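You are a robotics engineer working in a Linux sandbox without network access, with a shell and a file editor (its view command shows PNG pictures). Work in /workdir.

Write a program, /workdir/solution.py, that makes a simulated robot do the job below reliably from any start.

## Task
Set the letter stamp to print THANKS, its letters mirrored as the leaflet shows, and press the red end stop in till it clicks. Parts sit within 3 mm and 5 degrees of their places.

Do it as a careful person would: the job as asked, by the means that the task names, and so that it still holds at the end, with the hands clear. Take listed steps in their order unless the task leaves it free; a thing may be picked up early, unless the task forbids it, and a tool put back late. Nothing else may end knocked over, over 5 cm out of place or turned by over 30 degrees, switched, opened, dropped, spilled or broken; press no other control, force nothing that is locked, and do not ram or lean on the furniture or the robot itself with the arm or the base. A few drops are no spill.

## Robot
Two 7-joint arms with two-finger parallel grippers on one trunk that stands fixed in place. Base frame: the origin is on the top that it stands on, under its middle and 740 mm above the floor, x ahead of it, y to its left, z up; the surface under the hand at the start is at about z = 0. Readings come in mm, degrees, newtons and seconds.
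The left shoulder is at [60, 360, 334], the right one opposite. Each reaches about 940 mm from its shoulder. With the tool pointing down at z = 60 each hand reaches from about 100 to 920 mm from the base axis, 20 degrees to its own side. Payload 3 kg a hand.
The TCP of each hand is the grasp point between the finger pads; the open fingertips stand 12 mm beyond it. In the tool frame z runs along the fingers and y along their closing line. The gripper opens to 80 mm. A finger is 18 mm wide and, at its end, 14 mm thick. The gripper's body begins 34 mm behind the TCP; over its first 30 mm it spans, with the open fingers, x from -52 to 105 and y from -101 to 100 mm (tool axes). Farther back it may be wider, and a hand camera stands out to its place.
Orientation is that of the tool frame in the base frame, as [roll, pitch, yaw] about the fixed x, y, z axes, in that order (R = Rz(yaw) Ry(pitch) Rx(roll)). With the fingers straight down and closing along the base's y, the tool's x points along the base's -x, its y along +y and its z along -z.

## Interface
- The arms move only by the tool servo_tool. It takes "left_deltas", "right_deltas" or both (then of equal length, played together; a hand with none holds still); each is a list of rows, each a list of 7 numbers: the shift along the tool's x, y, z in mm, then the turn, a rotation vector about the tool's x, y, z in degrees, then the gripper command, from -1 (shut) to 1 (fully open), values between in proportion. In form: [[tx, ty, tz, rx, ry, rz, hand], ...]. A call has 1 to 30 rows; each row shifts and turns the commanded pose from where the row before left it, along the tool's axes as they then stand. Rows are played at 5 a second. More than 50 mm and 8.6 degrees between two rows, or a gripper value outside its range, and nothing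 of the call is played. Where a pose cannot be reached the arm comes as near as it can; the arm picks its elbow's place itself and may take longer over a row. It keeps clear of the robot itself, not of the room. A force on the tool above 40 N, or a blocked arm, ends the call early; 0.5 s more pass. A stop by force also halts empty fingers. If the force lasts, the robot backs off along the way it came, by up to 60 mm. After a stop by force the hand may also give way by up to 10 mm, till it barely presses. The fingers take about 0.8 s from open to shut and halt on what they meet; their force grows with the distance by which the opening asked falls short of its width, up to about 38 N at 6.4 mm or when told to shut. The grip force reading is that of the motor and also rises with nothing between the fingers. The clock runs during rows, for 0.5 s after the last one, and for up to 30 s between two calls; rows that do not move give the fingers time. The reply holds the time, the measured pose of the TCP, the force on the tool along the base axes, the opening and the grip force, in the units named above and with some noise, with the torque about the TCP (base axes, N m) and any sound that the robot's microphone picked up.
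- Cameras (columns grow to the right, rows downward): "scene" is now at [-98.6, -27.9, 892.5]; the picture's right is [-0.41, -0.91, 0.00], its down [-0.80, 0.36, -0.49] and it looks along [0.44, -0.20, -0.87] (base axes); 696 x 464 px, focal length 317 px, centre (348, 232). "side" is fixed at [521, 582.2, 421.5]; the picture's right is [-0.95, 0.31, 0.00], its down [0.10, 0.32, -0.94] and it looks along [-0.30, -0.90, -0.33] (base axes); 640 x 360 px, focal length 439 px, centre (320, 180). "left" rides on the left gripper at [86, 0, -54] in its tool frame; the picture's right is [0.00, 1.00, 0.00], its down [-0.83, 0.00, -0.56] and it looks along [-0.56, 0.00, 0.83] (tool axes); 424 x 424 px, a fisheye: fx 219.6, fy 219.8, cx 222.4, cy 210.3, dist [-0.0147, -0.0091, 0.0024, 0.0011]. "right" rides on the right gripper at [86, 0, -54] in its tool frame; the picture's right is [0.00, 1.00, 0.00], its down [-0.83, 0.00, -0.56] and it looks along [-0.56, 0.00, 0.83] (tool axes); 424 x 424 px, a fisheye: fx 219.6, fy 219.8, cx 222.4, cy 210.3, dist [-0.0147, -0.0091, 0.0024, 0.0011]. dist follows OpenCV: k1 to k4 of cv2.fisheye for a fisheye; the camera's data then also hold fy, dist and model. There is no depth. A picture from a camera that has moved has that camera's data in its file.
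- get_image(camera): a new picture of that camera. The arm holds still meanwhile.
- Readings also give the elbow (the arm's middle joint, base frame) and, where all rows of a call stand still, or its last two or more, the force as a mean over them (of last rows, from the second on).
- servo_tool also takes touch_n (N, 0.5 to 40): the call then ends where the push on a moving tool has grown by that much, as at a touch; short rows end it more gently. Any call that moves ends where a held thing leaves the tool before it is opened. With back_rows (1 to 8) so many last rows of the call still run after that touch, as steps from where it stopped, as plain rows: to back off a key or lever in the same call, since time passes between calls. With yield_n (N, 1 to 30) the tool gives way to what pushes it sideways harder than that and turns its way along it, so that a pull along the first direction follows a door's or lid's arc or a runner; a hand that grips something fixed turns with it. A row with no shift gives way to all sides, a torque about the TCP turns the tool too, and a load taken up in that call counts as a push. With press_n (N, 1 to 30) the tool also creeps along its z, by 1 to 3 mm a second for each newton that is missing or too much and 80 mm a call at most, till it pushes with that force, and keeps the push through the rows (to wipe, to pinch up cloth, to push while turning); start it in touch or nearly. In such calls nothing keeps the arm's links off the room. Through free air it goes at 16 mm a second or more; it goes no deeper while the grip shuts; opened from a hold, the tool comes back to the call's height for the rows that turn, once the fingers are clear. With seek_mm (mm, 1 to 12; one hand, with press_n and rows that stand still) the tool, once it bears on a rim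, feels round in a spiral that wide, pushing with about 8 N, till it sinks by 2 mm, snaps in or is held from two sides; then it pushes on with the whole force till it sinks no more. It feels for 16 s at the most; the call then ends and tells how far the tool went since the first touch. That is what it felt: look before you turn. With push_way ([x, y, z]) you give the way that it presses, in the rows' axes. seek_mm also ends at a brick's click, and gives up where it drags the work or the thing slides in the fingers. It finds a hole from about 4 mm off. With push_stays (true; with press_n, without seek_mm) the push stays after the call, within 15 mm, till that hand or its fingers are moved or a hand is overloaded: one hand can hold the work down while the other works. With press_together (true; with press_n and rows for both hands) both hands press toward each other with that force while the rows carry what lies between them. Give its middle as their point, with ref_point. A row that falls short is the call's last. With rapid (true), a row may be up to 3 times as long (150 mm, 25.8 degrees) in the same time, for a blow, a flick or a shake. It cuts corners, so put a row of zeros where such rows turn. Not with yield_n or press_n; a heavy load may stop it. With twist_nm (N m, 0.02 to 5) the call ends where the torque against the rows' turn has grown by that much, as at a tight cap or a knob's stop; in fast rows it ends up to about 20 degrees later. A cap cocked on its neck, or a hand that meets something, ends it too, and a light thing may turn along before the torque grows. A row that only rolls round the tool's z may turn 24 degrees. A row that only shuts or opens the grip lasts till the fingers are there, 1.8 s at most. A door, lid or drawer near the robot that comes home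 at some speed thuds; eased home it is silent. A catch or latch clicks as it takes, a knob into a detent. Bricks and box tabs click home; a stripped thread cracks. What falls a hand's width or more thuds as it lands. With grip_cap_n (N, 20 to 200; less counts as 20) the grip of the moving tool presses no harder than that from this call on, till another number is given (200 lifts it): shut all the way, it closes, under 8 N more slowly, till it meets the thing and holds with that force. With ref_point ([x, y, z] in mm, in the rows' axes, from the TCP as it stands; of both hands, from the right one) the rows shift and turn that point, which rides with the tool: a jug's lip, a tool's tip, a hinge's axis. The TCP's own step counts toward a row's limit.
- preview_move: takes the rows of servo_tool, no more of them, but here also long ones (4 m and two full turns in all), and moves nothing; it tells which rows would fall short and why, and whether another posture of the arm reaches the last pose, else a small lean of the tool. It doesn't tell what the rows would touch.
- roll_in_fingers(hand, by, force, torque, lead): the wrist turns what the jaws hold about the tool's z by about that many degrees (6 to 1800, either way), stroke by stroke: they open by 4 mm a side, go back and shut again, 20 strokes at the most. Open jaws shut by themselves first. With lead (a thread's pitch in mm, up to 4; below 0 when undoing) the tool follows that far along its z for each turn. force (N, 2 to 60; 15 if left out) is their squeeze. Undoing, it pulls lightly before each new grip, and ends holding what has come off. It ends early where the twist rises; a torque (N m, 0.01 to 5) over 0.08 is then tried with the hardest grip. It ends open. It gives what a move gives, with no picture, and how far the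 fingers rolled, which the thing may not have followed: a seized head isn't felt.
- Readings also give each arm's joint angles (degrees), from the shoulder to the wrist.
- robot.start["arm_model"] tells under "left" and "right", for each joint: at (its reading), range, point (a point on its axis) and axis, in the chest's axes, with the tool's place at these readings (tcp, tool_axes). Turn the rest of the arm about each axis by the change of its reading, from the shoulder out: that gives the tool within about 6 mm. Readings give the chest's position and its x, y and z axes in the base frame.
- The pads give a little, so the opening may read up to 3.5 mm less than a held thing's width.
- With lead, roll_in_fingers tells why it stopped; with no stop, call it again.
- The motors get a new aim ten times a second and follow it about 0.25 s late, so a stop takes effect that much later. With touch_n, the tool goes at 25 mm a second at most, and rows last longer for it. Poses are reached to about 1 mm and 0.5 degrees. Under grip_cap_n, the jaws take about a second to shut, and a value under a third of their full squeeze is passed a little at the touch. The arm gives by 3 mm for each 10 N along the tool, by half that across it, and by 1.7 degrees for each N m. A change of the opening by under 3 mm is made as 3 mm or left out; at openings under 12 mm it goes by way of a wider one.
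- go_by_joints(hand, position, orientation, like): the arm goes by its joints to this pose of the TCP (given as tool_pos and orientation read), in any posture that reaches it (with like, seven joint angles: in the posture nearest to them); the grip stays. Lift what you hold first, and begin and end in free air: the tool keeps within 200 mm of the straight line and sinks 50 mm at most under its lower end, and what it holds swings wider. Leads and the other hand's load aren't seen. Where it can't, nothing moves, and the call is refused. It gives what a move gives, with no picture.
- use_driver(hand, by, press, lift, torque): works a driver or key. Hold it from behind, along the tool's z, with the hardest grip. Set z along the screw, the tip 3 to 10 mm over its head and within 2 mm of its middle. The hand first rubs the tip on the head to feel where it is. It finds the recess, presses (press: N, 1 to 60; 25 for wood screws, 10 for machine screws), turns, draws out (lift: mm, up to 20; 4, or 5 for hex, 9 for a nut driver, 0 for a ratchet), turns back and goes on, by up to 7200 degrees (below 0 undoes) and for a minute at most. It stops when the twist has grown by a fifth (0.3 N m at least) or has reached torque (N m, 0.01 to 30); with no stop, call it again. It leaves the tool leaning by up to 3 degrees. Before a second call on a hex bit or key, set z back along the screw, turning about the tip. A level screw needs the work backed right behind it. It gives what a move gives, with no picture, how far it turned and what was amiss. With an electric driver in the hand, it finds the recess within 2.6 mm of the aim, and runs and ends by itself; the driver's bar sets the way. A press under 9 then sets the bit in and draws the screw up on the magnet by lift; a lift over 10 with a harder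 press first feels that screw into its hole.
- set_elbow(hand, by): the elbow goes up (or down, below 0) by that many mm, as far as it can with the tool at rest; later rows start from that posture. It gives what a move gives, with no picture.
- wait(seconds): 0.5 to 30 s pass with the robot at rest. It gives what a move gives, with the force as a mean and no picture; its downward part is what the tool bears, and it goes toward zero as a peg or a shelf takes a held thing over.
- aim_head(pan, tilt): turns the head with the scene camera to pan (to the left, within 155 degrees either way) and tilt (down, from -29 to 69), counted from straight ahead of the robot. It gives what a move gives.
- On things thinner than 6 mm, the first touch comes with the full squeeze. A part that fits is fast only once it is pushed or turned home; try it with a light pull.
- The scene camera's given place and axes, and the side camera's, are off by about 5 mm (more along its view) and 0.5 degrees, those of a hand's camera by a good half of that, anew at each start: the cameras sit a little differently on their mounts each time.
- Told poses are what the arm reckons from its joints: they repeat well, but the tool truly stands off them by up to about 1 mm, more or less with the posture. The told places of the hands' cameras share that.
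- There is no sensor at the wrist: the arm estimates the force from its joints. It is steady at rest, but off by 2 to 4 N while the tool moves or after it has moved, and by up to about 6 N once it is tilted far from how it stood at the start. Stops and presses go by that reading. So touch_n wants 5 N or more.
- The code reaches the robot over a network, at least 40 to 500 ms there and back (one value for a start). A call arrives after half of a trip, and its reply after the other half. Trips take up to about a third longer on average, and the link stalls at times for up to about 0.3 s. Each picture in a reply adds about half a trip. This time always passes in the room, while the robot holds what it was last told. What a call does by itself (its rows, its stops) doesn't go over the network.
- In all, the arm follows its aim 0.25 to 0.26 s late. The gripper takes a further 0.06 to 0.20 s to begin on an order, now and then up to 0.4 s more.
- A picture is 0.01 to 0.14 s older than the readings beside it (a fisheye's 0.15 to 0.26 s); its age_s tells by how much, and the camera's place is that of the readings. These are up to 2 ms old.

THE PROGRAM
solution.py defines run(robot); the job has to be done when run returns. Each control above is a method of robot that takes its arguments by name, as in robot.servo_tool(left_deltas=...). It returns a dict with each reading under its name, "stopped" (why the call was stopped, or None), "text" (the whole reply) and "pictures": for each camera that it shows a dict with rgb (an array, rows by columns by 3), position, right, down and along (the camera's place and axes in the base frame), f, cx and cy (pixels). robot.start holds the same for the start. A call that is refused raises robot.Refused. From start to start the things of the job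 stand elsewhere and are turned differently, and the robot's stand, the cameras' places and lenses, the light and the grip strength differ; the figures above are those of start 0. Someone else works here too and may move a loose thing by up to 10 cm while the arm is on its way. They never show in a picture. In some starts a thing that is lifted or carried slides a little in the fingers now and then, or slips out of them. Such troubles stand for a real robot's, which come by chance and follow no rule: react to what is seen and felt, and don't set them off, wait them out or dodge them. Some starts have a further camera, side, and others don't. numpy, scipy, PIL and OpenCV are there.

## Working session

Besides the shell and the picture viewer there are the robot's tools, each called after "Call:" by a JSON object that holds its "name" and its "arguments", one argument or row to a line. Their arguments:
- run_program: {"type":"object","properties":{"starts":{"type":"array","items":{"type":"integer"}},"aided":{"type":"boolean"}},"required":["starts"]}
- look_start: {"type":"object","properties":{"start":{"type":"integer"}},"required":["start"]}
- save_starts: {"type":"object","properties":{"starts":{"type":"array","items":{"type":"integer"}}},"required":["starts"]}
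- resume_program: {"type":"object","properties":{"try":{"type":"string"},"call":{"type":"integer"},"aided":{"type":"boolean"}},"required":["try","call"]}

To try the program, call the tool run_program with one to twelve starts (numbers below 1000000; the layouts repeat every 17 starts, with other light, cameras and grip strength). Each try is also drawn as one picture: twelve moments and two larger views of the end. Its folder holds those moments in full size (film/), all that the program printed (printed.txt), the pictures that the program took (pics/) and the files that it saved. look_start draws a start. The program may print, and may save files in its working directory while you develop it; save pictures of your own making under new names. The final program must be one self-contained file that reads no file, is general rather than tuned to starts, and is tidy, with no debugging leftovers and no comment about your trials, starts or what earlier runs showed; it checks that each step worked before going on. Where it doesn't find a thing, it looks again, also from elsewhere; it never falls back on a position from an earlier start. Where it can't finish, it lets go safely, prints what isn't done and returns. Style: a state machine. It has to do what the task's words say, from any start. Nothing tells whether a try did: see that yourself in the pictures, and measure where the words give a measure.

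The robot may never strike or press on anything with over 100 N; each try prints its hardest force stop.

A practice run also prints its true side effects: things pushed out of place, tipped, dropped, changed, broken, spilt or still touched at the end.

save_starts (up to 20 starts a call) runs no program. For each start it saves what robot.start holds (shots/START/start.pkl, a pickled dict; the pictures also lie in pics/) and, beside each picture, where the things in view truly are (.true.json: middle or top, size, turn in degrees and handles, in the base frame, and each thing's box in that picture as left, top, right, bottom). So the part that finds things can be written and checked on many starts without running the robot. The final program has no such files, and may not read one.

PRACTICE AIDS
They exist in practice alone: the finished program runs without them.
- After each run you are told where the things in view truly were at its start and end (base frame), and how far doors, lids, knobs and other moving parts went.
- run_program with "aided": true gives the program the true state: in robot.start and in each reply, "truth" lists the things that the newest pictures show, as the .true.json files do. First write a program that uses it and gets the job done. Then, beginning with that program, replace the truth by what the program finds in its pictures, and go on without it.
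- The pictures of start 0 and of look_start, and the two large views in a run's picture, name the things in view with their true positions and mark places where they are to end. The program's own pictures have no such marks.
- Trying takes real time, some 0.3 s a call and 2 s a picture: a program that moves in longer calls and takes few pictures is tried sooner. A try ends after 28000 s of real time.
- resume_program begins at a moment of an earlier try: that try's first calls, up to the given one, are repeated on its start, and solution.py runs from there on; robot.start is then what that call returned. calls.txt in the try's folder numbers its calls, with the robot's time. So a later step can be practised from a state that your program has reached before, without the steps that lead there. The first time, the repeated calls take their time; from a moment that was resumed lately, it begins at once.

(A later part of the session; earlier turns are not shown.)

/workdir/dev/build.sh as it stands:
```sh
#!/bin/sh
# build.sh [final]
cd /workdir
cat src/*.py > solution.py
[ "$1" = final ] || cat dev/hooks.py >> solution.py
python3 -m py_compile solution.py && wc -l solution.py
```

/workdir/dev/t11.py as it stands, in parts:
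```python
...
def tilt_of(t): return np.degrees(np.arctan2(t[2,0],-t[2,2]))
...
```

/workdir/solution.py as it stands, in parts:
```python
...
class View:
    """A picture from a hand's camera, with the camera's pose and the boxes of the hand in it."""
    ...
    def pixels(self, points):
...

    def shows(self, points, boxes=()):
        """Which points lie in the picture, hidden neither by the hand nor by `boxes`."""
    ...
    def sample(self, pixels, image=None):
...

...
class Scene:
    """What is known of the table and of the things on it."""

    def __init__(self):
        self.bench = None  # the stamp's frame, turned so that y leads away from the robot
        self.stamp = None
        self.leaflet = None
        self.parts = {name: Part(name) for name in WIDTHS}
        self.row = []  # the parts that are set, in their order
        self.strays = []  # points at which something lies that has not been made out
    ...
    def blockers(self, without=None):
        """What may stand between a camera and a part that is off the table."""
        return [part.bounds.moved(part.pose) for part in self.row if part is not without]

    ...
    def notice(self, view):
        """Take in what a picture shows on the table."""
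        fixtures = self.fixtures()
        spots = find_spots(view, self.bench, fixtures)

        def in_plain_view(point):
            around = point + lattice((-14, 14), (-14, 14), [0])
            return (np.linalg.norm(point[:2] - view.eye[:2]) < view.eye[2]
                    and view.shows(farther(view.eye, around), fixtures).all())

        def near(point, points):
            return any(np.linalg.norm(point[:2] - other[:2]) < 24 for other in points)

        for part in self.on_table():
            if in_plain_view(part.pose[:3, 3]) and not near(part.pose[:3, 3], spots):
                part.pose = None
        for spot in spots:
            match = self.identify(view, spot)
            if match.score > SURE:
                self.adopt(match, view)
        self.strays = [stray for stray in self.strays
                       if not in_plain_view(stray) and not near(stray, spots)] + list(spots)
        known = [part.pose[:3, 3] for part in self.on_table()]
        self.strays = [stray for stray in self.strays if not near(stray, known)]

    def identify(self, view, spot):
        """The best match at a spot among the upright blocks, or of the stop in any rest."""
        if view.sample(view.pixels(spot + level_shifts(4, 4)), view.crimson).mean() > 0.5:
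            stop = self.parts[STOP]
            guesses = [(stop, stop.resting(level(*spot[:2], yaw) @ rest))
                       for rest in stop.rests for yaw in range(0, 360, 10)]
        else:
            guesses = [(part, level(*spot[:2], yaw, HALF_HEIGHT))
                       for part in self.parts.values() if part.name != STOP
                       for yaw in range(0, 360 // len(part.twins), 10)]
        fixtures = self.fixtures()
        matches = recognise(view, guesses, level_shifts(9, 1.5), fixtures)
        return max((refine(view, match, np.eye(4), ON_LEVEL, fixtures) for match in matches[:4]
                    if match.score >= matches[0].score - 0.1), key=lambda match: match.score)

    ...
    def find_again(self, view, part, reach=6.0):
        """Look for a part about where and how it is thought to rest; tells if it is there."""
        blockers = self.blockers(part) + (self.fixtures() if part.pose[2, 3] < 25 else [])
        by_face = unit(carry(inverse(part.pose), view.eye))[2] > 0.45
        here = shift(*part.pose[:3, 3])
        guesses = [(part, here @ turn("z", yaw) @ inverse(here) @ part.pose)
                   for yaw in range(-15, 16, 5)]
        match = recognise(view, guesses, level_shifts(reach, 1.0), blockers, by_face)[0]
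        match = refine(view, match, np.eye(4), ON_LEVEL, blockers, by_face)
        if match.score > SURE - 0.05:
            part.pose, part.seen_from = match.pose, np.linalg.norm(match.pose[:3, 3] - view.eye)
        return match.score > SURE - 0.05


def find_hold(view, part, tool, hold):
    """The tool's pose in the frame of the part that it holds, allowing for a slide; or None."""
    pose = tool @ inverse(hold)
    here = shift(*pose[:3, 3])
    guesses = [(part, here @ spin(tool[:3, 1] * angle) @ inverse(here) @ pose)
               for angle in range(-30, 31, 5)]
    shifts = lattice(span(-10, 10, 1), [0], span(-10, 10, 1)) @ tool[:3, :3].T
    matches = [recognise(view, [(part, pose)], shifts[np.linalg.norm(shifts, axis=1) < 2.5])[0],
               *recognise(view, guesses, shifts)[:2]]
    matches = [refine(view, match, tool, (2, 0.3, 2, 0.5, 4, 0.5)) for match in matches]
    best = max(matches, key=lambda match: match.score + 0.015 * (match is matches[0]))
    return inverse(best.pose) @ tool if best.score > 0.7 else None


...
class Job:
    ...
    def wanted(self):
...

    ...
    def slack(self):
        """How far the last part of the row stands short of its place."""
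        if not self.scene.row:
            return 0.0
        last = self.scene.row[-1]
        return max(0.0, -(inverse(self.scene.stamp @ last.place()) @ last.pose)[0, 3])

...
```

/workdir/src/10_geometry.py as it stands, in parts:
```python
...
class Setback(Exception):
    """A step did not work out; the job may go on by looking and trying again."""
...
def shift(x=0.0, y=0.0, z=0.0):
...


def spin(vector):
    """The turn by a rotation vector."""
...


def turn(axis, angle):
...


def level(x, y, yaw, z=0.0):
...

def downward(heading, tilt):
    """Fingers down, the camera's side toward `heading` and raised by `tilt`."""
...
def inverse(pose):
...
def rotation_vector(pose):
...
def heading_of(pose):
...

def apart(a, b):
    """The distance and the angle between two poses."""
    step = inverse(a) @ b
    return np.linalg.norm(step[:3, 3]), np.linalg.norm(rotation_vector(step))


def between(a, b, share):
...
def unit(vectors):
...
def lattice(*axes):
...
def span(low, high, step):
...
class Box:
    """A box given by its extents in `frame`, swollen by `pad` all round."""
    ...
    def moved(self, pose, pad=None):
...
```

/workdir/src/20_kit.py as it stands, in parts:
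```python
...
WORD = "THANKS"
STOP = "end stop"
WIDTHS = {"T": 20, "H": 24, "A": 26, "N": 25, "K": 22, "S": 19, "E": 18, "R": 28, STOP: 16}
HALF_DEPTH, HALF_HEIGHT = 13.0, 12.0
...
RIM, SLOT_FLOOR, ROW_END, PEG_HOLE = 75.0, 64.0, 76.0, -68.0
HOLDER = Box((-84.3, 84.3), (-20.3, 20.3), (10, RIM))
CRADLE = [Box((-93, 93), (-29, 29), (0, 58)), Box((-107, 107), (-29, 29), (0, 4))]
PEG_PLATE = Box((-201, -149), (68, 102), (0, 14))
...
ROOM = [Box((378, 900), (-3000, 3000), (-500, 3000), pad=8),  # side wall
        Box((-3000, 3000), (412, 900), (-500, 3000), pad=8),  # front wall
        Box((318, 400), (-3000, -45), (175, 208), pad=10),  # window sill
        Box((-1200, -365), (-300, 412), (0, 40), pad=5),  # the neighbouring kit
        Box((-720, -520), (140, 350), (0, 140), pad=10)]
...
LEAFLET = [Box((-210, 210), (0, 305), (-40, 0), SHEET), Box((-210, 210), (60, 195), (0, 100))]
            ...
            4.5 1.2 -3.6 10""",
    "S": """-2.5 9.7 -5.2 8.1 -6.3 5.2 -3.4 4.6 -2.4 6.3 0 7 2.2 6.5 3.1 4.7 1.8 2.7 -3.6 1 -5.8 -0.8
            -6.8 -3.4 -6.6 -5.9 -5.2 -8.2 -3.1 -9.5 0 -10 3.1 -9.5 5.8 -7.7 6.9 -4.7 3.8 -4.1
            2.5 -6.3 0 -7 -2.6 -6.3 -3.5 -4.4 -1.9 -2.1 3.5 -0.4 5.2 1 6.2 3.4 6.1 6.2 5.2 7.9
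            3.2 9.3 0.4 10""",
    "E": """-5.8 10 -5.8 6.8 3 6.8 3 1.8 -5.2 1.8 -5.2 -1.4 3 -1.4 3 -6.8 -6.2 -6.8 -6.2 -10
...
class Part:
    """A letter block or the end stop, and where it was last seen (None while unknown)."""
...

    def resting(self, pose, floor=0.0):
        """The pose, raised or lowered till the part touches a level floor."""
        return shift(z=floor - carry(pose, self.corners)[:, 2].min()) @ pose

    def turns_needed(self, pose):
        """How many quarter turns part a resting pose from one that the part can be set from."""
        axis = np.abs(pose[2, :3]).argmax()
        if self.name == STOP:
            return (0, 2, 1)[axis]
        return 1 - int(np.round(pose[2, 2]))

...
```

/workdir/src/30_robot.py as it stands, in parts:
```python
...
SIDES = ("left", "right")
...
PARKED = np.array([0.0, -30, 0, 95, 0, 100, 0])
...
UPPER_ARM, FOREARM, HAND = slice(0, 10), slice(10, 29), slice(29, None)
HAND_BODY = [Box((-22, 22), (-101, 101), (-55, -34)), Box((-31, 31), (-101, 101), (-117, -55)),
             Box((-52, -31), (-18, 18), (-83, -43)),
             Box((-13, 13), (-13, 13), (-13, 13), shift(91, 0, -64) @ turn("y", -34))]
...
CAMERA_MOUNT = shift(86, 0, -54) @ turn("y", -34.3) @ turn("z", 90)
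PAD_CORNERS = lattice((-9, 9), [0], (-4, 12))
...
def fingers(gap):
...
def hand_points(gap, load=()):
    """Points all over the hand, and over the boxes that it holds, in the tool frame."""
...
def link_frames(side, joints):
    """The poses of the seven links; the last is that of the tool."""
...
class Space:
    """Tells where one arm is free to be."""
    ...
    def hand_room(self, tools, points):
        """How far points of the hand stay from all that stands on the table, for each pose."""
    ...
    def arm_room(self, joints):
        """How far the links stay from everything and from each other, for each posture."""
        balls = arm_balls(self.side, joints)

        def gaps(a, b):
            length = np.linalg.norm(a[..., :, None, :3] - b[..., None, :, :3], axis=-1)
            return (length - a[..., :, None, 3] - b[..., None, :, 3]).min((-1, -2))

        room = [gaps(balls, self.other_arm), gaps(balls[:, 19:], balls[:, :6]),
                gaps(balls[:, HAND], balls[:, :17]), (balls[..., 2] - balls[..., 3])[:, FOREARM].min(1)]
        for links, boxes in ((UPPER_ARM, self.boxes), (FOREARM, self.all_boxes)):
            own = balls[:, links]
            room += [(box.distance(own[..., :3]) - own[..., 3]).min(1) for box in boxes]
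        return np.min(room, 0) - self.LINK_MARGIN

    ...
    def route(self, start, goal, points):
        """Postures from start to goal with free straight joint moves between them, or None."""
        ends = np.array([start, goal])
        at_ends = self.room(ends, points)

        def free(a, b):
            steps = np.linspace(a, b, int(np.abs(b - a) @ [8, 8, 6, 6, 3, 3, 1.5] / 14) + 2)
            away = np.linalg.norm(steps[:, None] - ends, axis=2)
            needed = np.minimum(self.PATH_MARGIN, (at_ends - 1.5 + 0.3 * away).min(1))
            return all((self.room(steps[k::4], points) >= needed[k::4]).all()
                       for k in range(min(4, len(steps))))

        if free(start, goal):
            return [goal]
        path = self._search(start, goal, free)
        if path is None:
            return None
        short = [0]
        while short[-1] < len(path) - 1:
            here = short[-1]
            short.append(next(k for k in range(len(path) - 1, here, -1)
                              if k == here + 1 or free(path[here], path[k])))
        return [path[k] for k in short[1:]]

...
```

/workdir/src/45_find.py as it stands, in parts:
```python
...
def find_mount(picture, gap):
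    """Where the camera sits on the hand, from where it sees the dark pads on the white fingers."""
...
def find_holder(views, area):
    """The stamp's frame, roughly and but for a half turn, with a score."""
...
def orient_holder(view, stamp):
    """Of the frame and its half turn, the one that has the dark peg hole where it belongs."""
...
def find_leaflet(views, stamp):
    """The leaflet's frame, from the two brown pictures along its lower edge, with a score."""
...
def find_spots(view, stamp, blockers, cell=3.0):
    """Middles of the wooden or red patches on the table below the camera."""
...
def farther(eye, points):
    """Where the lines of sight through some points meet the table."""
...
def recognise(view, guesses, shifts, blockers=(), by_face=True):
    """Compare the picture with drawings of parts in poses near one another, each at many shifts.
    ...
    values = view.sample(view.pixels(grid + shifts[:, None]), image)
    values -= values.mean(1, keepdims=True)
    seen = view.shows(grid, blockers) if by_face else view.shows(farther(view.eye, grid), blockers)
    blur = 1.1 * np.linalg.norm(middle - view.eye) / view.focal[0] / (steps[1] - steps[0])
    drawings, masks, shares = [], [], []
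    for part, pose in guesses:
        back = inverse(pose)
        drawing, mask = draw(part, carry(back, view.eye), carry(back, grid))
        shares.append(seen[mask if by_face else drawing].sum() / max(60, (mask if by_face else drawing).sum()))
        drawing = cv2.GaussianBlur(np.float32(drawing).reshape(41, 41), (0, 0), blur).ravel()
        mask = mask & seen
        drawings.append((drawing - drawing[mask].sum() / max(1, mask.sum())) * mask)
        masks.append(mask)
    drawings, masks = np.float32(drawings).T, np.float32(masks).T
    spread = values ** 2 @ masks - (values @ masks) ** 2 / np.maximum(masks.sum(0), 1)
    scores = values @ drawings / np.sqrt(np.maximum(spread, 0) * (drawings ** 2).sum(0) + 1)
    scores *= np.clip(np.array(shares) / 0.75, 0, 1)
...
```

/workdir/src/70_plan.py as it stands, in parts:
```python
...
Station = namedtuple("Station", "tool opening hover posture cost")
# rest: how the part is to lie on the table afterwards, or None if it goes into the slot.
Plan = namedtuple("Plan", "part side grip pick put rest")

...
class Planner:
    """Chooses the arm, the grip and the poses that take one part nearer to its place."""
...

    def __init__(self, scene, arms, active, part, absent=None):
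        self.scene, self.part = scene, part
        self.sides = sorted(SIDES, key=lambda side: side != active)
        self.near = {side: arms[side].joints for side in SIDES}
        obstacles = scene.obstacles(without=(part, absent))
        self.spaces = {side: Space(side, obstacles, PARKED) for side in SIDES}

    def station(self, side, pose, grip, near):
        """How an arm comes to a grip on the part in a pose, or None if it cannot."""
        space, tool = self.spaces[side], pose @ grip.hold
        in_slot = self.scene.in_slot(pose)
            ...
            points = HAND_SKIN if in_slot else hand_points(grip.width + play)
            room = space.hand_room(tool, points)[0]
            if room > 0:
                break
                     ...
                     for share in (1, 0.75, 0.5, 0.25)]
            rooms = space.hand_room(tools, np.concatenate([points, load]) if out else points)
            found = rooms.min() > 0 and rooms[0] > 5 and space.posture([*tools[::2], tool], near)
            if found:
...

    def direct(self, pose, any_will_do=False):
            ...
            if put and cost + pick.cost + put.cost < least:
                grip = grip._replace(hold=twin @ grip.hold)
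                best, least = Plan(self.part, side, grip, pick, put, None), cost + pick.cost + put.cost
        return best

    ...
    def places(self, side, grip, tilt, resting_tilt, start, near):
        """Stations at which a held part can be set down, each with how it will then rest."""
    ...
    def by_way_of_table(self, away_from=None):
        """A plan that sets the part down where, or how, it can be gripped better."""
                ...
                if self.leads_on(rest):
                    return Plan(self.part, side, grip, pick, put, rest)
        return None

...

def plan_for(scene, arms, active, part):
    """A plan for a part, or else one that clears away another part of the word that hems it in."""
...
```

View /tmp/a.png

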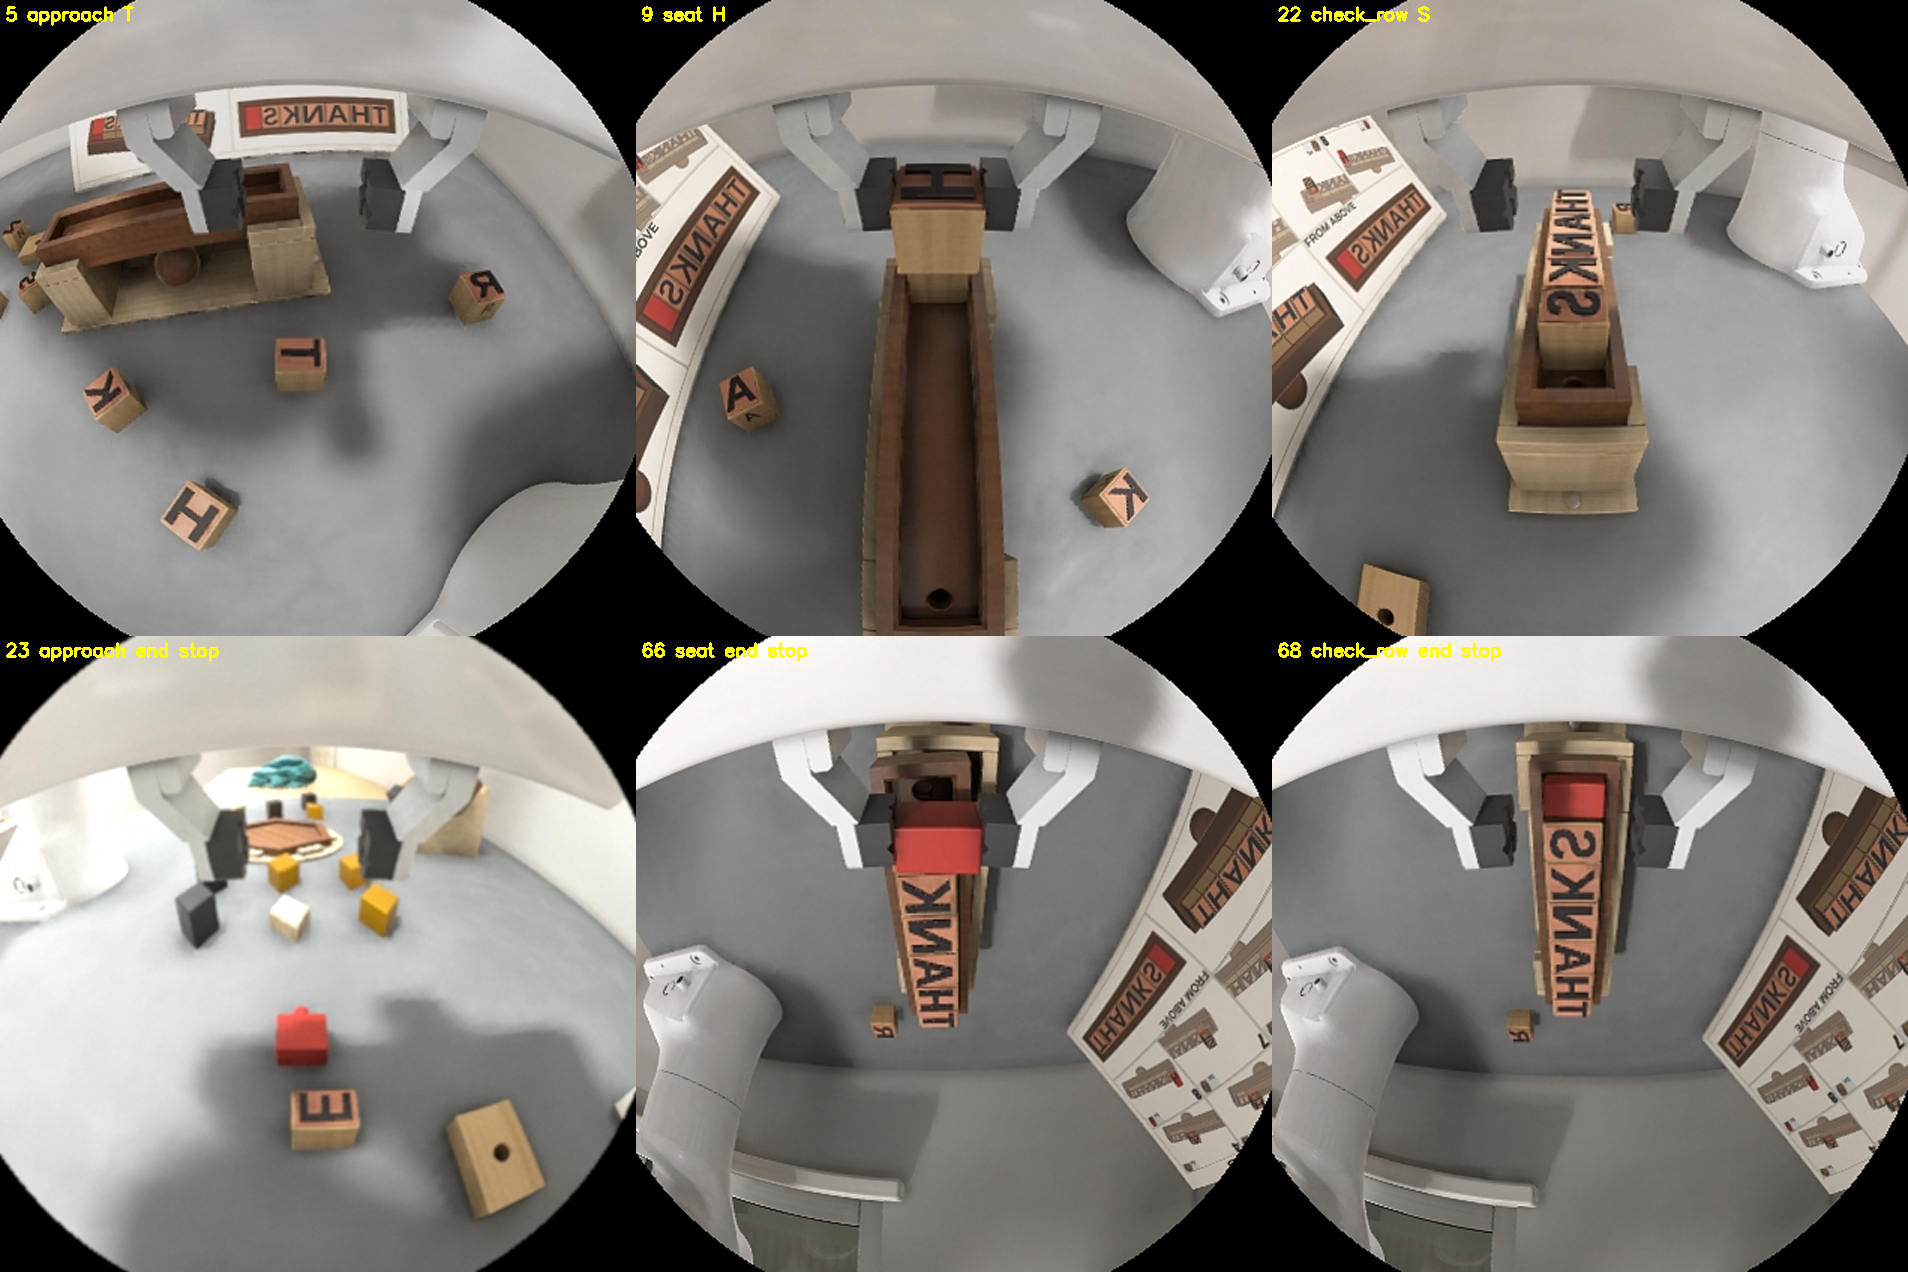

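```bash
cd /workdir && cp -r src /tmp/src_v1 && python3 - <<'EOF'
import re
def sub(f,a,b,n=1):
    s=open(f).read(); assert a in s,(f,a); open(f,'w').write(s.replace(a,b,n))
sub('src/10_geometry.py','''def apart(a, b):''','''def tilt_of(tool):
    return np.degrees(np.arctan2(tool[2, 0], -tool[2, 2]))


def apart(a, b):''')
sub('src/20_kit.py','''        axis = np.abs(pose[2, :3]).argmax()
        if self.name == STOP:
            return (0, 2, 1)[axis]
''','''        if self.name == STOP and pose[2, 2] < 0.7:
            return (0, 2, 1)[np.abs(pose[2, :3]).argmax()]
''')
sub('src/20_kit.py','''    "S": """-2.5 9.7 -5.2 8.1 -6.3 5.2 -3.4 4.6 -2.4 6.3 0 7 2.2 6.5 3.1 4.7 1.8 2.7 -3.6 1 -5.8 -0.8
            -6.8 -3.4 -6.6 -5.9 -5.2 -8.2 -3.1 -9.5 0 -10 3.1 -9.5 5.8 -7.7 6.9 -4.7 3.8 -4.1
            2.5 -6.3 0 -7 -2.6 -6.3 -3.5 -4.4 -1.9 -2.1 3.5 -0.4 5.2 1 6.2 3.4 6.1 6.2 5.2 7.9
            3.2 9.3 0.4 10""",''','''    "S": """-2.5 9.7 -5.2 8.1 -6.3 5.2 -3.4 4.6 -2.4 6.3 0 7 2.2 6.5 3.1 4.7 1.8 2.7 -3.6 1
            -5.8 -0.8 -6.8 -3.4 -6.6 -5.9 -5.2 -8.2 -3.1 -9.5 0 -10 3.1 -9.5 5.8 -7.7 6.9 -4.7
            3.8 -4.1 2.5 -6.3 0 -7 -2.6 -6.3 -3.5 -4.4 -1.9 -2.1 3.5 -0.4 5.2 1 6.2 3.4 6.1 6.2
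            5.2 7.9 3.2 9.3 0.4 10""",''')
sub('src/30_robot.py','''        room = [gaps(balls, self.other_arm), gaps(balls[:, 19:], balls[:, :6]),
                gaps(balls[:, HAND], balls[:, :17]), (balls[..., 2] - balls[..., 3])[:, FOREARM].min(1)]
''','''        room = [gaps(balls, self.other_arm), gaps(balls[:, 19:], balls[:, :6]),
                gaps(balls[:, HAND], balls[:, :17]),
                (balls[:, FOREARM, 2] - balls[:, FOREARM, 3]).min(1)]
''')
sub('src/30_robot.py','''            return [goal]
        path = self._search''','''            return [goal]
        for lift in (2, 4, 7, 11, 16):
            middle = (start + goal) / 2 - [0, lift, 0, 0, 0, 0, 0]
            if free(start, middle) and free(middle, goal):
                return [middle, goal]
        path = self._search''')
sub('src/45_find.py','''        shares.append(seen[mask if by_face else drawing].sum() / max(60, (mask if by_face else drawing).sum()))
''','''        needed = mask if by_face else drawing
        shares.append(seen[needed].sum() / max(60, needed.sum()))
''')
EOF
cat > src/50_arm.py <<'EOF'
# ---------------------------------------------------------------- moving

class Arm:
    """One arm with its gripper and camera."""

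    def __init__(self, robot, readings, side):
        self.robot, self.readings, self.side = robot, readings, side
        self.aim = self.tool
        self.grip = 1.0
        self.mount = CAMERA_MOUNT
        self.heard = ""

    def _read(self, name):
        return np.array(self.readings[f"{self.side}_{name}"], float)

    @property
    def tool(self):
        pose = shift(*self._read("tool_pos"))
        pose[:3, :3] = Rotation.from_euler("xyz", self._read("orientation"), True).as_matrix()
        return pose

    @property
    def joints(self):
        return self._read("joint angles")

    @property
    def gap(self):
        return float(self._read("finger_gap"))

    @property
    def force(self):
        return self._read("ft_force")

    @property
    def holding(self):
        return self.grip == -1 and self.gap > 8

    def _note(self, reply):
        self.readings.update(reply)
        self.heard += " ".join(line for line in reply["text"].splitlines() if "heard" in line)
        return reply["stopped"]

    def _play(self, poses, rest=0, touch=None):
        """Lead the tool through poses, one to a row."""
        steps = [inverse(a) @ b for a, b in zip([self.aim, *poses], poses)] + [np.eye(4)] * rest
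        rows = [[*map(float, [*step[:3, 3], *rotation_vector(step)]), self.grip] for step in steps]
        options = {f"{self.side}_deltas": rows, **({"touch_n": touch} if touch else {})}
        try:
            stopped = self._note(self.robot.servo_tool(**options))
        except self.robot.Refused as refusal:
            raise Setback(f"the {self.side} arm was refused a move: {refusal}")
        start, self.aim = self.aim, self.tool if stopped else poses[-1]
        if stopped and "on the row's line" in stopped:
            way = poses[-1][:3, 3] - start[:3, 3]
            share = (self.tool[:3, 3] - start[:3, 3]) @ way / max(way @ way, 1e-6)
            self.aim = between(start, poses[-1], share)
        return stopped

    def move(self, target, speed=100.0, touch=None, rest=0):
        """Go straight to a pose. Returns None, or why the arm stopped on the way."""
        length, angle = apart(self.aim, target)
        count = int(np.clip(np.ceil(max(5 * length / speed, angle / 6)), 1, 30 - rest))
        return self._play([between(self.aim, target, (k + 1) / count) for k in range(count)],
                          rest, touch)

    def go(self, target, **options):
        """A move that is to meet nothing."""
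        stopped = self.move(target, **options)
        if stopped:
            raise Setback(f"the {self.side} arm was stopped: {stopped}")

    def take_bearings(self):
        """In free air, reckon from the measured pose if it has strayed from the commanded one."""
        distance, angle = apart(self.aim, self.tool)
        if distance > 1.0 or angle > 1.0:
            self.aim = self.tool

    def open_to(self, gap):
        grip = float(np.clip(gap / 40 - 1, -1, 1))
        if grip != self.grip:
            self.grip = grip
            self._play([self.aim])

    def swing(self, joints):
        """Go to a posture by the joints, in pieces short enough to keep to the straight way."""
        start = self.joints
        count = int(np.ceil((np.abs(joints - start) / [45, 35, 60, 45, 90, 60, 150]).max()))
        postures = np.linspace(start, joints, count + 1)
        for before, after in zip(postures, postures[1:]):
            tool = link_frames(self.side, after)[6]
            angles = Rotation.from_matrix(tool[:3, :3]).as_euler("xyz", True)
            try:
                stopped = self._note(self.robot.go_by_joints(
                    hand=self.side, position=tool[:3, 3].tolist(), orientation=angles.tolist(),
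                    like=after.tolist()))
                self.aim = self.tool if stopped else tool
            except self.robot.Refused:
                stopped = self._play(link_frames(self.side, np.linspace(before, after, 30))[:, 6])
            if stopped:
                raise Setback(f"the {self.side} arm was stopped: {stopped}")
            if apart(self.tool, tool)[0] > 6:
                raise Setback(f"the {self.side} arm fell short of its aim")

    def picture(self):
        return self.robot.get_image(camera=self.side)["pictures"][self.side]

    def look(self):
        self.move(self.aim)
        screens = [box.moved(self.tool, 0.7) for box in HAND_BODY[:2] + fingers(self.gap + 2)]
        return View(self.picture(), self.tool @ self.mount, screens)


class Hands:
    """Both arms, of which one works at a time, and the ways that they take."""

    def __init__(self, robot, scene):
        readings = dict(robot.start)
        self.scene = scene
        self.arms = {side: Arm(robot, readings, side) for side in SIDES}
        self.working = self.arms["left"]

    def other(self, arm):
        return self.arms[SIDES[arm.side == "left"]]

    def travel(self, arm, posture, load=()):
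        """Take a free way to a posture, with the boxes `load` given in the tool's frame."""
        space = Space(arm.side, self.scene.obstacles(), self.other(arm).joints)
        route = space.route(arm.joints, posture, hand_points(arm.gap, load))
        if route is None:
            raise Setback(f"the {arm.side} arm has no free way")
        for waypoint in route:
            arm.swing(waypoint)

    def work_with(self, side):
        """Make one arm the working one, and have the other wait out of its way."""
        idle = self.other(self.arms[side])
        if apart(idle.tool, link_frames(idle.side, PARKED)[6])[0] > 20:
            self.working = idle
            self.travel(idle, PARKED)
        self.working = self.arms[side]

    def go_to_any(self, tools, below=0.0):
        """Bring a hand to the easiest of some poses; `below` it the way has to be free too."""
        room_known = self.scene.bench is not None
        for arm in [self.working, self.other(self.working)] if room_known else [self.arms["left"]]:
            idle = PARKED if room_known else self.other(arm).joints
            space, options = Space(arm.side, self.scene.obstacles(), idle), []
            points = hand_points(arm.gap)
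            for rank, tool in enumerate(tools):
                if space.hand_room(tool, points)[0] > 12 and carry(tool, points)[:, 2].min() > 12:
                    found = space.posture([tool, shift(z=-below) @ tool], arm.joints)
                    options += [(found[1] + 12 * rank, found[0], tool)] if found else []
            if options:
                _, posture, tool = min(options, key=lambda option: option[0])
                if room_known:
                    self.work_with(arm.side)
                self.working = arm
                self.travel(arm, posture)
                return tool
        return None

    def look_from(self, eye, headings=(180, 150, 210, 120, 240, 90, 270, 0), tilts=(15, 30)):
        """A view from a point, or None if no camera gets there."""
        tools = [shift(*eye) @ downward(heading, tilt) @ shift(*-CAMERA_MOUNT[:3, 3])
                 for tilt in tilts for heading in headings]
        return None if self.go_to_any(tools) is None else self.working.look()


EOF
cat > src/60_scene.py <<'EOF'
# ---------------------------------------------------------------- what is where

ON_LEVEL = (2, 2, 0, 0, 0, 6)  # slack of a part that rests on something level
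SURE = 0.85  # correlation from which a match is believed


def level_shifts(reach, step):
    return lattice(span(-reach, reach, step), span(-reach, reach, step), [0])


def is_red(view, point):
    return view.sample(view.pixels(point + level_shifts(4, 4)), view.crimson).mean() > 0.5


class Scene:
    """What is known of the table and of the things on it."""

    def __init__(self):
        self.bench = None  # the stamp's frame, turned so that y leads away from the robot
        self.stamp = None
        self.leaflet = None
        self.parts = {name: Part(name) for name in WIDTHS}
        self.row = []  # the parts that are set, in their order
        self.strays = []  # points at which something lies that has not been made out

    def fixtures(self, pad=2.0):
        return ([box.moved(self.bench, pad) for box in (HOLDER, *CRADLE, PEG_PLATE)]
                + [box.moved(self.leaflet, 4 * pad) for box in LEAFLET])

    def obstacles(self, without=()):
        boxes = [] if self.bench is None else [box.moved(self.bench) for box in ROOM]
        if self.leaflet is None:
            return boxes + [Box((400, 1500), (-1500, 1500), (0, 275)),
                            Box((150, 1500), (-1500, 1500), (0, 140))]
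        boxes += [part.bounds.moved(part.pose, 2.0) for part in self.parts.values()
                  if part.pose is not None and part not in without]
        boxes += [Box((-16, 16), (-16, 16), (0, 26), shift(x, y), 6) for x, y, _ in self.strays]
        return boxes + self.fixtures()

    def blockers(self, without=None):
        """What may stand between a camera and a part that is off the table."""
        return [part.bounds.moved(part.pose) for part in self.row if part is not without]

    def in_slot(self, pose):
        x, y, z = carry(inverse(self.stamp), pose[:3, 3])
        return abs(x) < ROW_END and abs(y) < 4 and RIM - 4 < z < RIM + 14

    def off_place(self, part):
        """A part's pose in the frame of its place."""
        return inverse(self.stamp @ part.place()) @ part.pose

    def slack(self):
        """How far the last part of the row stands short of its place."""
        return max(0.0, -self.off_place(self.row[-1])[0, 3]) if self.row else 0.0

    def on_table(self):
        return [part for part in self.parts.values()
                if part.pose is not None and part.pose[2, 3] < 25]

    def follow_stamp(self, view, blockers=()):
        """Fit the stamp, which has some play in its cradle, anew; tells if it was made out."""
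        for slack, reaches in ((1, (4, 2.5, 1.5)), (4, (9, 6, 4, 2.5, 1.5))):
            stamp, share = fit_holder(view, self.stamp, (slack, slack, 0.4, 0, 0, 0.3 * slack),
                                      reaches, [*self.blockers(), *blockers])
            if share > 0.65:
                stamp = level(*stamp[:2, 3], heading_of(stamp))
                for part in self.parts.values():
                    if part.pose is not None and self.in_slot(part.pose):
                        part.pose = stamp @ inverse(self.stamp) @ part.pose
                self.stamp = stamp
                return True
        return False

    def notice(self, view):
        """Take in what a picture shows on the table."""
        fixtures = self.fixtures()
        spots = find_spots(view, self.bench, fixtures)

        def in_plain_view(point):
            around = point + lattice((-14, 14), (-14, 14), [0])
            return (np.linalg.norm(point[:2] - view.eye[:2]) < view.eye[2]
                    and view.shows(farther(view.eye, around), fixtures).all())

        def near(point, points):
            return any(np.linalg.norm(point[:2] - other[:2]) < 24 for other in points)

        found_again = []
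        for part in self.on_table():
            if not near(part.pose[:3, 3], spots):
                part.pose = None if in_plain_view(part.pose[:3, 3]) else part.pose
            elif self.find_again(view, part):
                found_again.append(part.pose[:3, 3])
        for spot in spots:
            match = None if near(spot, found_again) else self.identify(view, spot)
            if match and match.score > SURE and match.part not in self.row:
                for part in self.on_table():
                    if apart(part.pose, match.pose)[0] < 14:
                        part.pose = None
                match.part.seen(match.pose, view.eye)
        self.strays = [stray for stray in self.strays
                       if not in_plain_view(stray) and not near(stray, spots)] + list(spots)
        known = [part.pose[:3, 3] for part in self.on_table()]
        self.strays = [stray for stray in self.strays if not near(stray, known)]

    def identify(self, view, spot):
        """The best match at a spot among the upright blocks, or of the stop in any rest.

        The stop's rests look alike from the side, so it is judged from above alone.
        """
        if not is_red(view, spot):
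            guesses = [(part, level(*spot[:2], yaw, HALF_HEIGHT))
                       for part in self.parts.values() if part.name != STOP
                       for yaw in range(0, 360 // len(part.twins), 10)]
        elif unit(view.eye - spot)[2] > 0.85:
            stop = self.parts[STOP]
            guesses = [(stop, stop.resting(level(*spot[:2], yaw) @ rest))
                       for rest in stop.rests for yaw in range(0, 360, 10)]
        else:
            return None
        fixtures = self.fixtures()
        matches = recognise(view, guesses, level_shifts(9, 1.5), fixtures)
        return max((refine(view, match, np.eye(4), ON_LEVEL, fixtures) for match in matches[:4]
                    if match.score >= matches[0].score - 0.1), key=lambda match: match.score)

    def find_again(self, view, part, reach=6.0):
        """Look for a part about where and how it is thought to rest; tells if it is there."""
        if part.name == STOP and self.in_slot(part.pose):
            return is_red(view, carry(part.pose, (0, 0, HALF_HEIGHT)))
        blockers = self.blockers(part) + (self.fixtures() if part.pose[2, 3] < 25 else [])
        by_face = unit(carry(inverse(part.pose), view.eye))[2] > 0.45
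        here = shift(*part.pose[:3, 3])
        guesses = [(part, here @ turn("z", yaw) @ inverse(here) @ part.pose)
                   for yaw in range(-15, 16, 5)]
        match = recognise(view, guesses, level_shifts(reach, 1.0), blockers, by_face)[0]
        match = refine(view, match, np.eye(4), ON_LEVEL, blockers, by_face)
        if match.score < SURE:
            return False
        distance = np.linalg.norm(match.pose[:3, 3] - view.eye)
        if distance < 1.3 * part.seen_from or apart(part.pose, match.pose)[0] > 5:
            part.seen(match.pose, view.eye)
        return True

    def find_in_slot(self, view, part):
        """Look for a part at its place in the slot, or a little short of it."""
        place, blockers = self.stamp @ part.place(), self.blockers(part)
        if part.name == STOP:
            return place if is_red(view, carry(place, (0, 0, HALF_HEIGHT + 2))) else None
        shifts = lattice(span(-12, 3, 1), [0], [0]) @ place[:3, :3].T
        match = recognise(view, [(part, place)], shifts, blockers)[0]
        match = refine(view, match, place, (2, 0.5, 1, 1, 1, 1), blockers)
        return match.pose if match.score > SURE - 0.05 else None


def find_hold(view, part, tool, hold):
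    """The tool's pose in the frame of the part that it holds, allowing for a slide; or None."""
    pose = tool @ inverse(hold)
    here = shift(*pose[:3, 3])
    guesses = [(part, here @ spin(tool[:3, 1] * angle) @ inverse(here) @ pose)
               for angle in range(-30, 31, 5)]
    shifts = lattice(span(-10, 10, 1), [0], span(-10, 10, 1)) @ tool[:3, :3].T
    matches = [recognise(view, [(part, pose)], shifts[np.linalg.norm(shifts, axis=1) < 2.5])[0],
               *recognise(view, guesses, shifts)[:2]]
    matches = [refine(view, match, tool, (2, 0.3, 2, 0.5, 4, 0.5)) for match in matches]
    best = max(matches, key=lambda match: match.score + 0.015 * (match is matches[0]))
    return inverse(best.pose) @ tool if best.score > 0.6 else None


EOF
python3 - <<'EOF'
def sub(f,a,b,n=1):
    s=open(f).read(); assert a in s,(f,a); open(f,'w').write(s.replace(a,b,n))
sub('/workdir/src/20_kit.py','''    def resting(self''','''    def seen(self, pose, eye):
        self.pose, self.seen_from = pose, np.linalg.norm(pose[:3, 3] - eye)

    def resting(self''')
f='/workdir/src/70_plan.py'
sub(f,'''# rest: how the part is to lie on the table afterwards, or None if it goes into the slot.
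Plan = namedtuple("Plan", "part side grip pick put rest")''','''# pose: the part's, as it is picked. rest: its pose on the table afterwards; None for the slot.
Plan = namedtuple("Plan", "part pose side grip pick put rest")''')
sub(f,'''    def __init__(self, scene, arms, active, part, absent=None):
        self.scene, self.part = scene, part
        self.sides = sorted(SIDES, key=lambda side: side != active)
        self.near = {side: arms[side].joints for side in SIDES}
        obstacles = scene.obstacles(without=(part, absent))
''','''    def __init__(self, hands, part, absent=None):
        self.scene, self.part = hands.scene, part
        self.sides = sorted(SIDES, key=lambda side: side != hands.working.side)
        self.near = {side: hands.arms[side].joints for side in SIDES}
        obstacles = self.scene.obstacles(without=(part, absent))
''')
sub(f,'''    def station(self, side, pose, grip, near):
        """How an arm comes to a grip on the part in a pose, or None if it cannot."""''','''    def station(self, side, pose, grip, near, leeway=0.0):
        """How an arm comes to a grip on the part in a pose, or None if it cannot."""''')
sub(f,'''            room = space.hand_room(tool, points)[0]
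            if room > 0:''','''            room = space.hand_room(tool, points)[0] + leeway
            if room > 0:''')
sub(f,'''            rooms = space.hand_room(tools, np.concatenate([points, load]) if out else points)
''','''            rooms = space.hand_room(tools, np.vstack([points, load]) if out else points) + leeway
''')
sub(f,'''                grip = grip._replace(hold=twin @ grip.hold)
                best, least = Plan(self.part, side, grip, pick, put, None), cost + pick.cost + put.cost
''','''                best = Plan(self.part, pose @ twin, side, grip, pick, put, None)
                least = cost + pick.cost + put.cost
''')
sub(f,'''return Plan(self.part, side, grip, pick, put, rest)''','''return Plan(self.part, pose, side, grip, pick, put, rest)''')
s=open(f).read(); i=s.index('def plan_for')
s=s[:i]+'''def plan_for(hands, part):
    """A plan for a part, or else one that clears away another part of the word that hems it in."""
    plan = Planner(hands, part).plan()
    others = [other for other in hands.scene.on_table()
              if other is not part and other.name in (*WORD, STOP)]
    for other in sorted(others, key=lambda other: apart(other.pose, part.pose)[0])[:3]:
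        if plan is None and Planner(hands, part, absent=other).plan():
            plan = Planner(hands, other).by_way_of_table(away_from=part.pose[:3, 3])
    return plan


'''
open(f,'w').write(s)
EOF
cat > src/80_job.py <<'EOF'
# ---------------------------------------------------------------- the job

class State(Enum):
    CALIBRATE = auto()
    FIND_STAMP = auto()
    SURVEY = auto()
    CHOOSE = auto()
    SEARCH = auto()
    APPROACH = auto()
    GRIP = auto()
    CARRY = auto()
    SET_DOWN = auto()
    AIM = auto()
    LOWER = auto()
    CLOSE_UP = auto()
    CHECK_ROW = auto()
    PRESS = auto()
    INSPECT = auto()
    RECOVER = auto()
    WITHDRAW = auto()
    DONE = auto()


class Job:
    """The state machine: each state is a method that returns the next state."""

    MOST_SETBACKS = 16
    MOST_STEPS = 300
    TOUCH = 10.0
    HARDEST_PRESS = 32.0
    SLOT_DEPTH = RIM - SLOT_FLOOR
    # Places for the camera: in the base frame to find the stamp, then in the bench's frame.
    FIRST_LOOKOUTS = ((290, -100), (290, -30), (330, 120), (200, -150), (300, 300))
    SURVEY_LOOKOUTS = ((-200, -30), (0, -30), (200, -30))
    MORE_LOOKOUTS = ((0, -200), (200, -170), (-200, -190), (-200, 130), (0, 90), (200, 90),
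                     (280, 0), (-320, 0), (-300, 280), (280, 260))

    def __init__(self, robot):
        self.scene = Scene()
        self.hands = Hands(robot, self.scene)
        self.wanted = [self.scene.parts[name] for name in (*WORD, STOP)]
        self.plan = None
        self.hold = None  # the tool's pose in the frame of the part that it holds
        self.way_out = None  # a clear pose straight back from where the hand is at work
        self.last_seen = None  # where a part that has gone missing was last
        self.misses = 0  # how often the part in hand has not gone into the slot
        self.clicked = False
        self.faults = ["the stamp is not inspected"]

    def run(self):
        state, setbacks = State.CALIBRATE, 0
        for step in itertools.count():
            if state is State.DONE:
                break
            if step > self.MOST_STEPS or setbacks > self.MOST_SETBACKS:
                state = State.WITHDRAW
            try:
                state = getattr(self, state.name.lower())()
            except Setback as setback:
                print(f"{state.name}: {setback}")
                setbacks += 1
                state = State.DONE if state is State.WITHDRAW else State.RECOVER
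        faults = [f"the {part.title} is not set" for part in self.wanted[len(self.scene.row):]]
        faults += [] if self.clicked else ["the end stop has not clicked"]
        if faults or self.faults:
            print(f"Not done: {'; '.join(faults or self.faults)}.")
        else:
            print(f"Done: the stamp is set to {WORD} and its end stop has clicked.")

    @property
    def arm(self):
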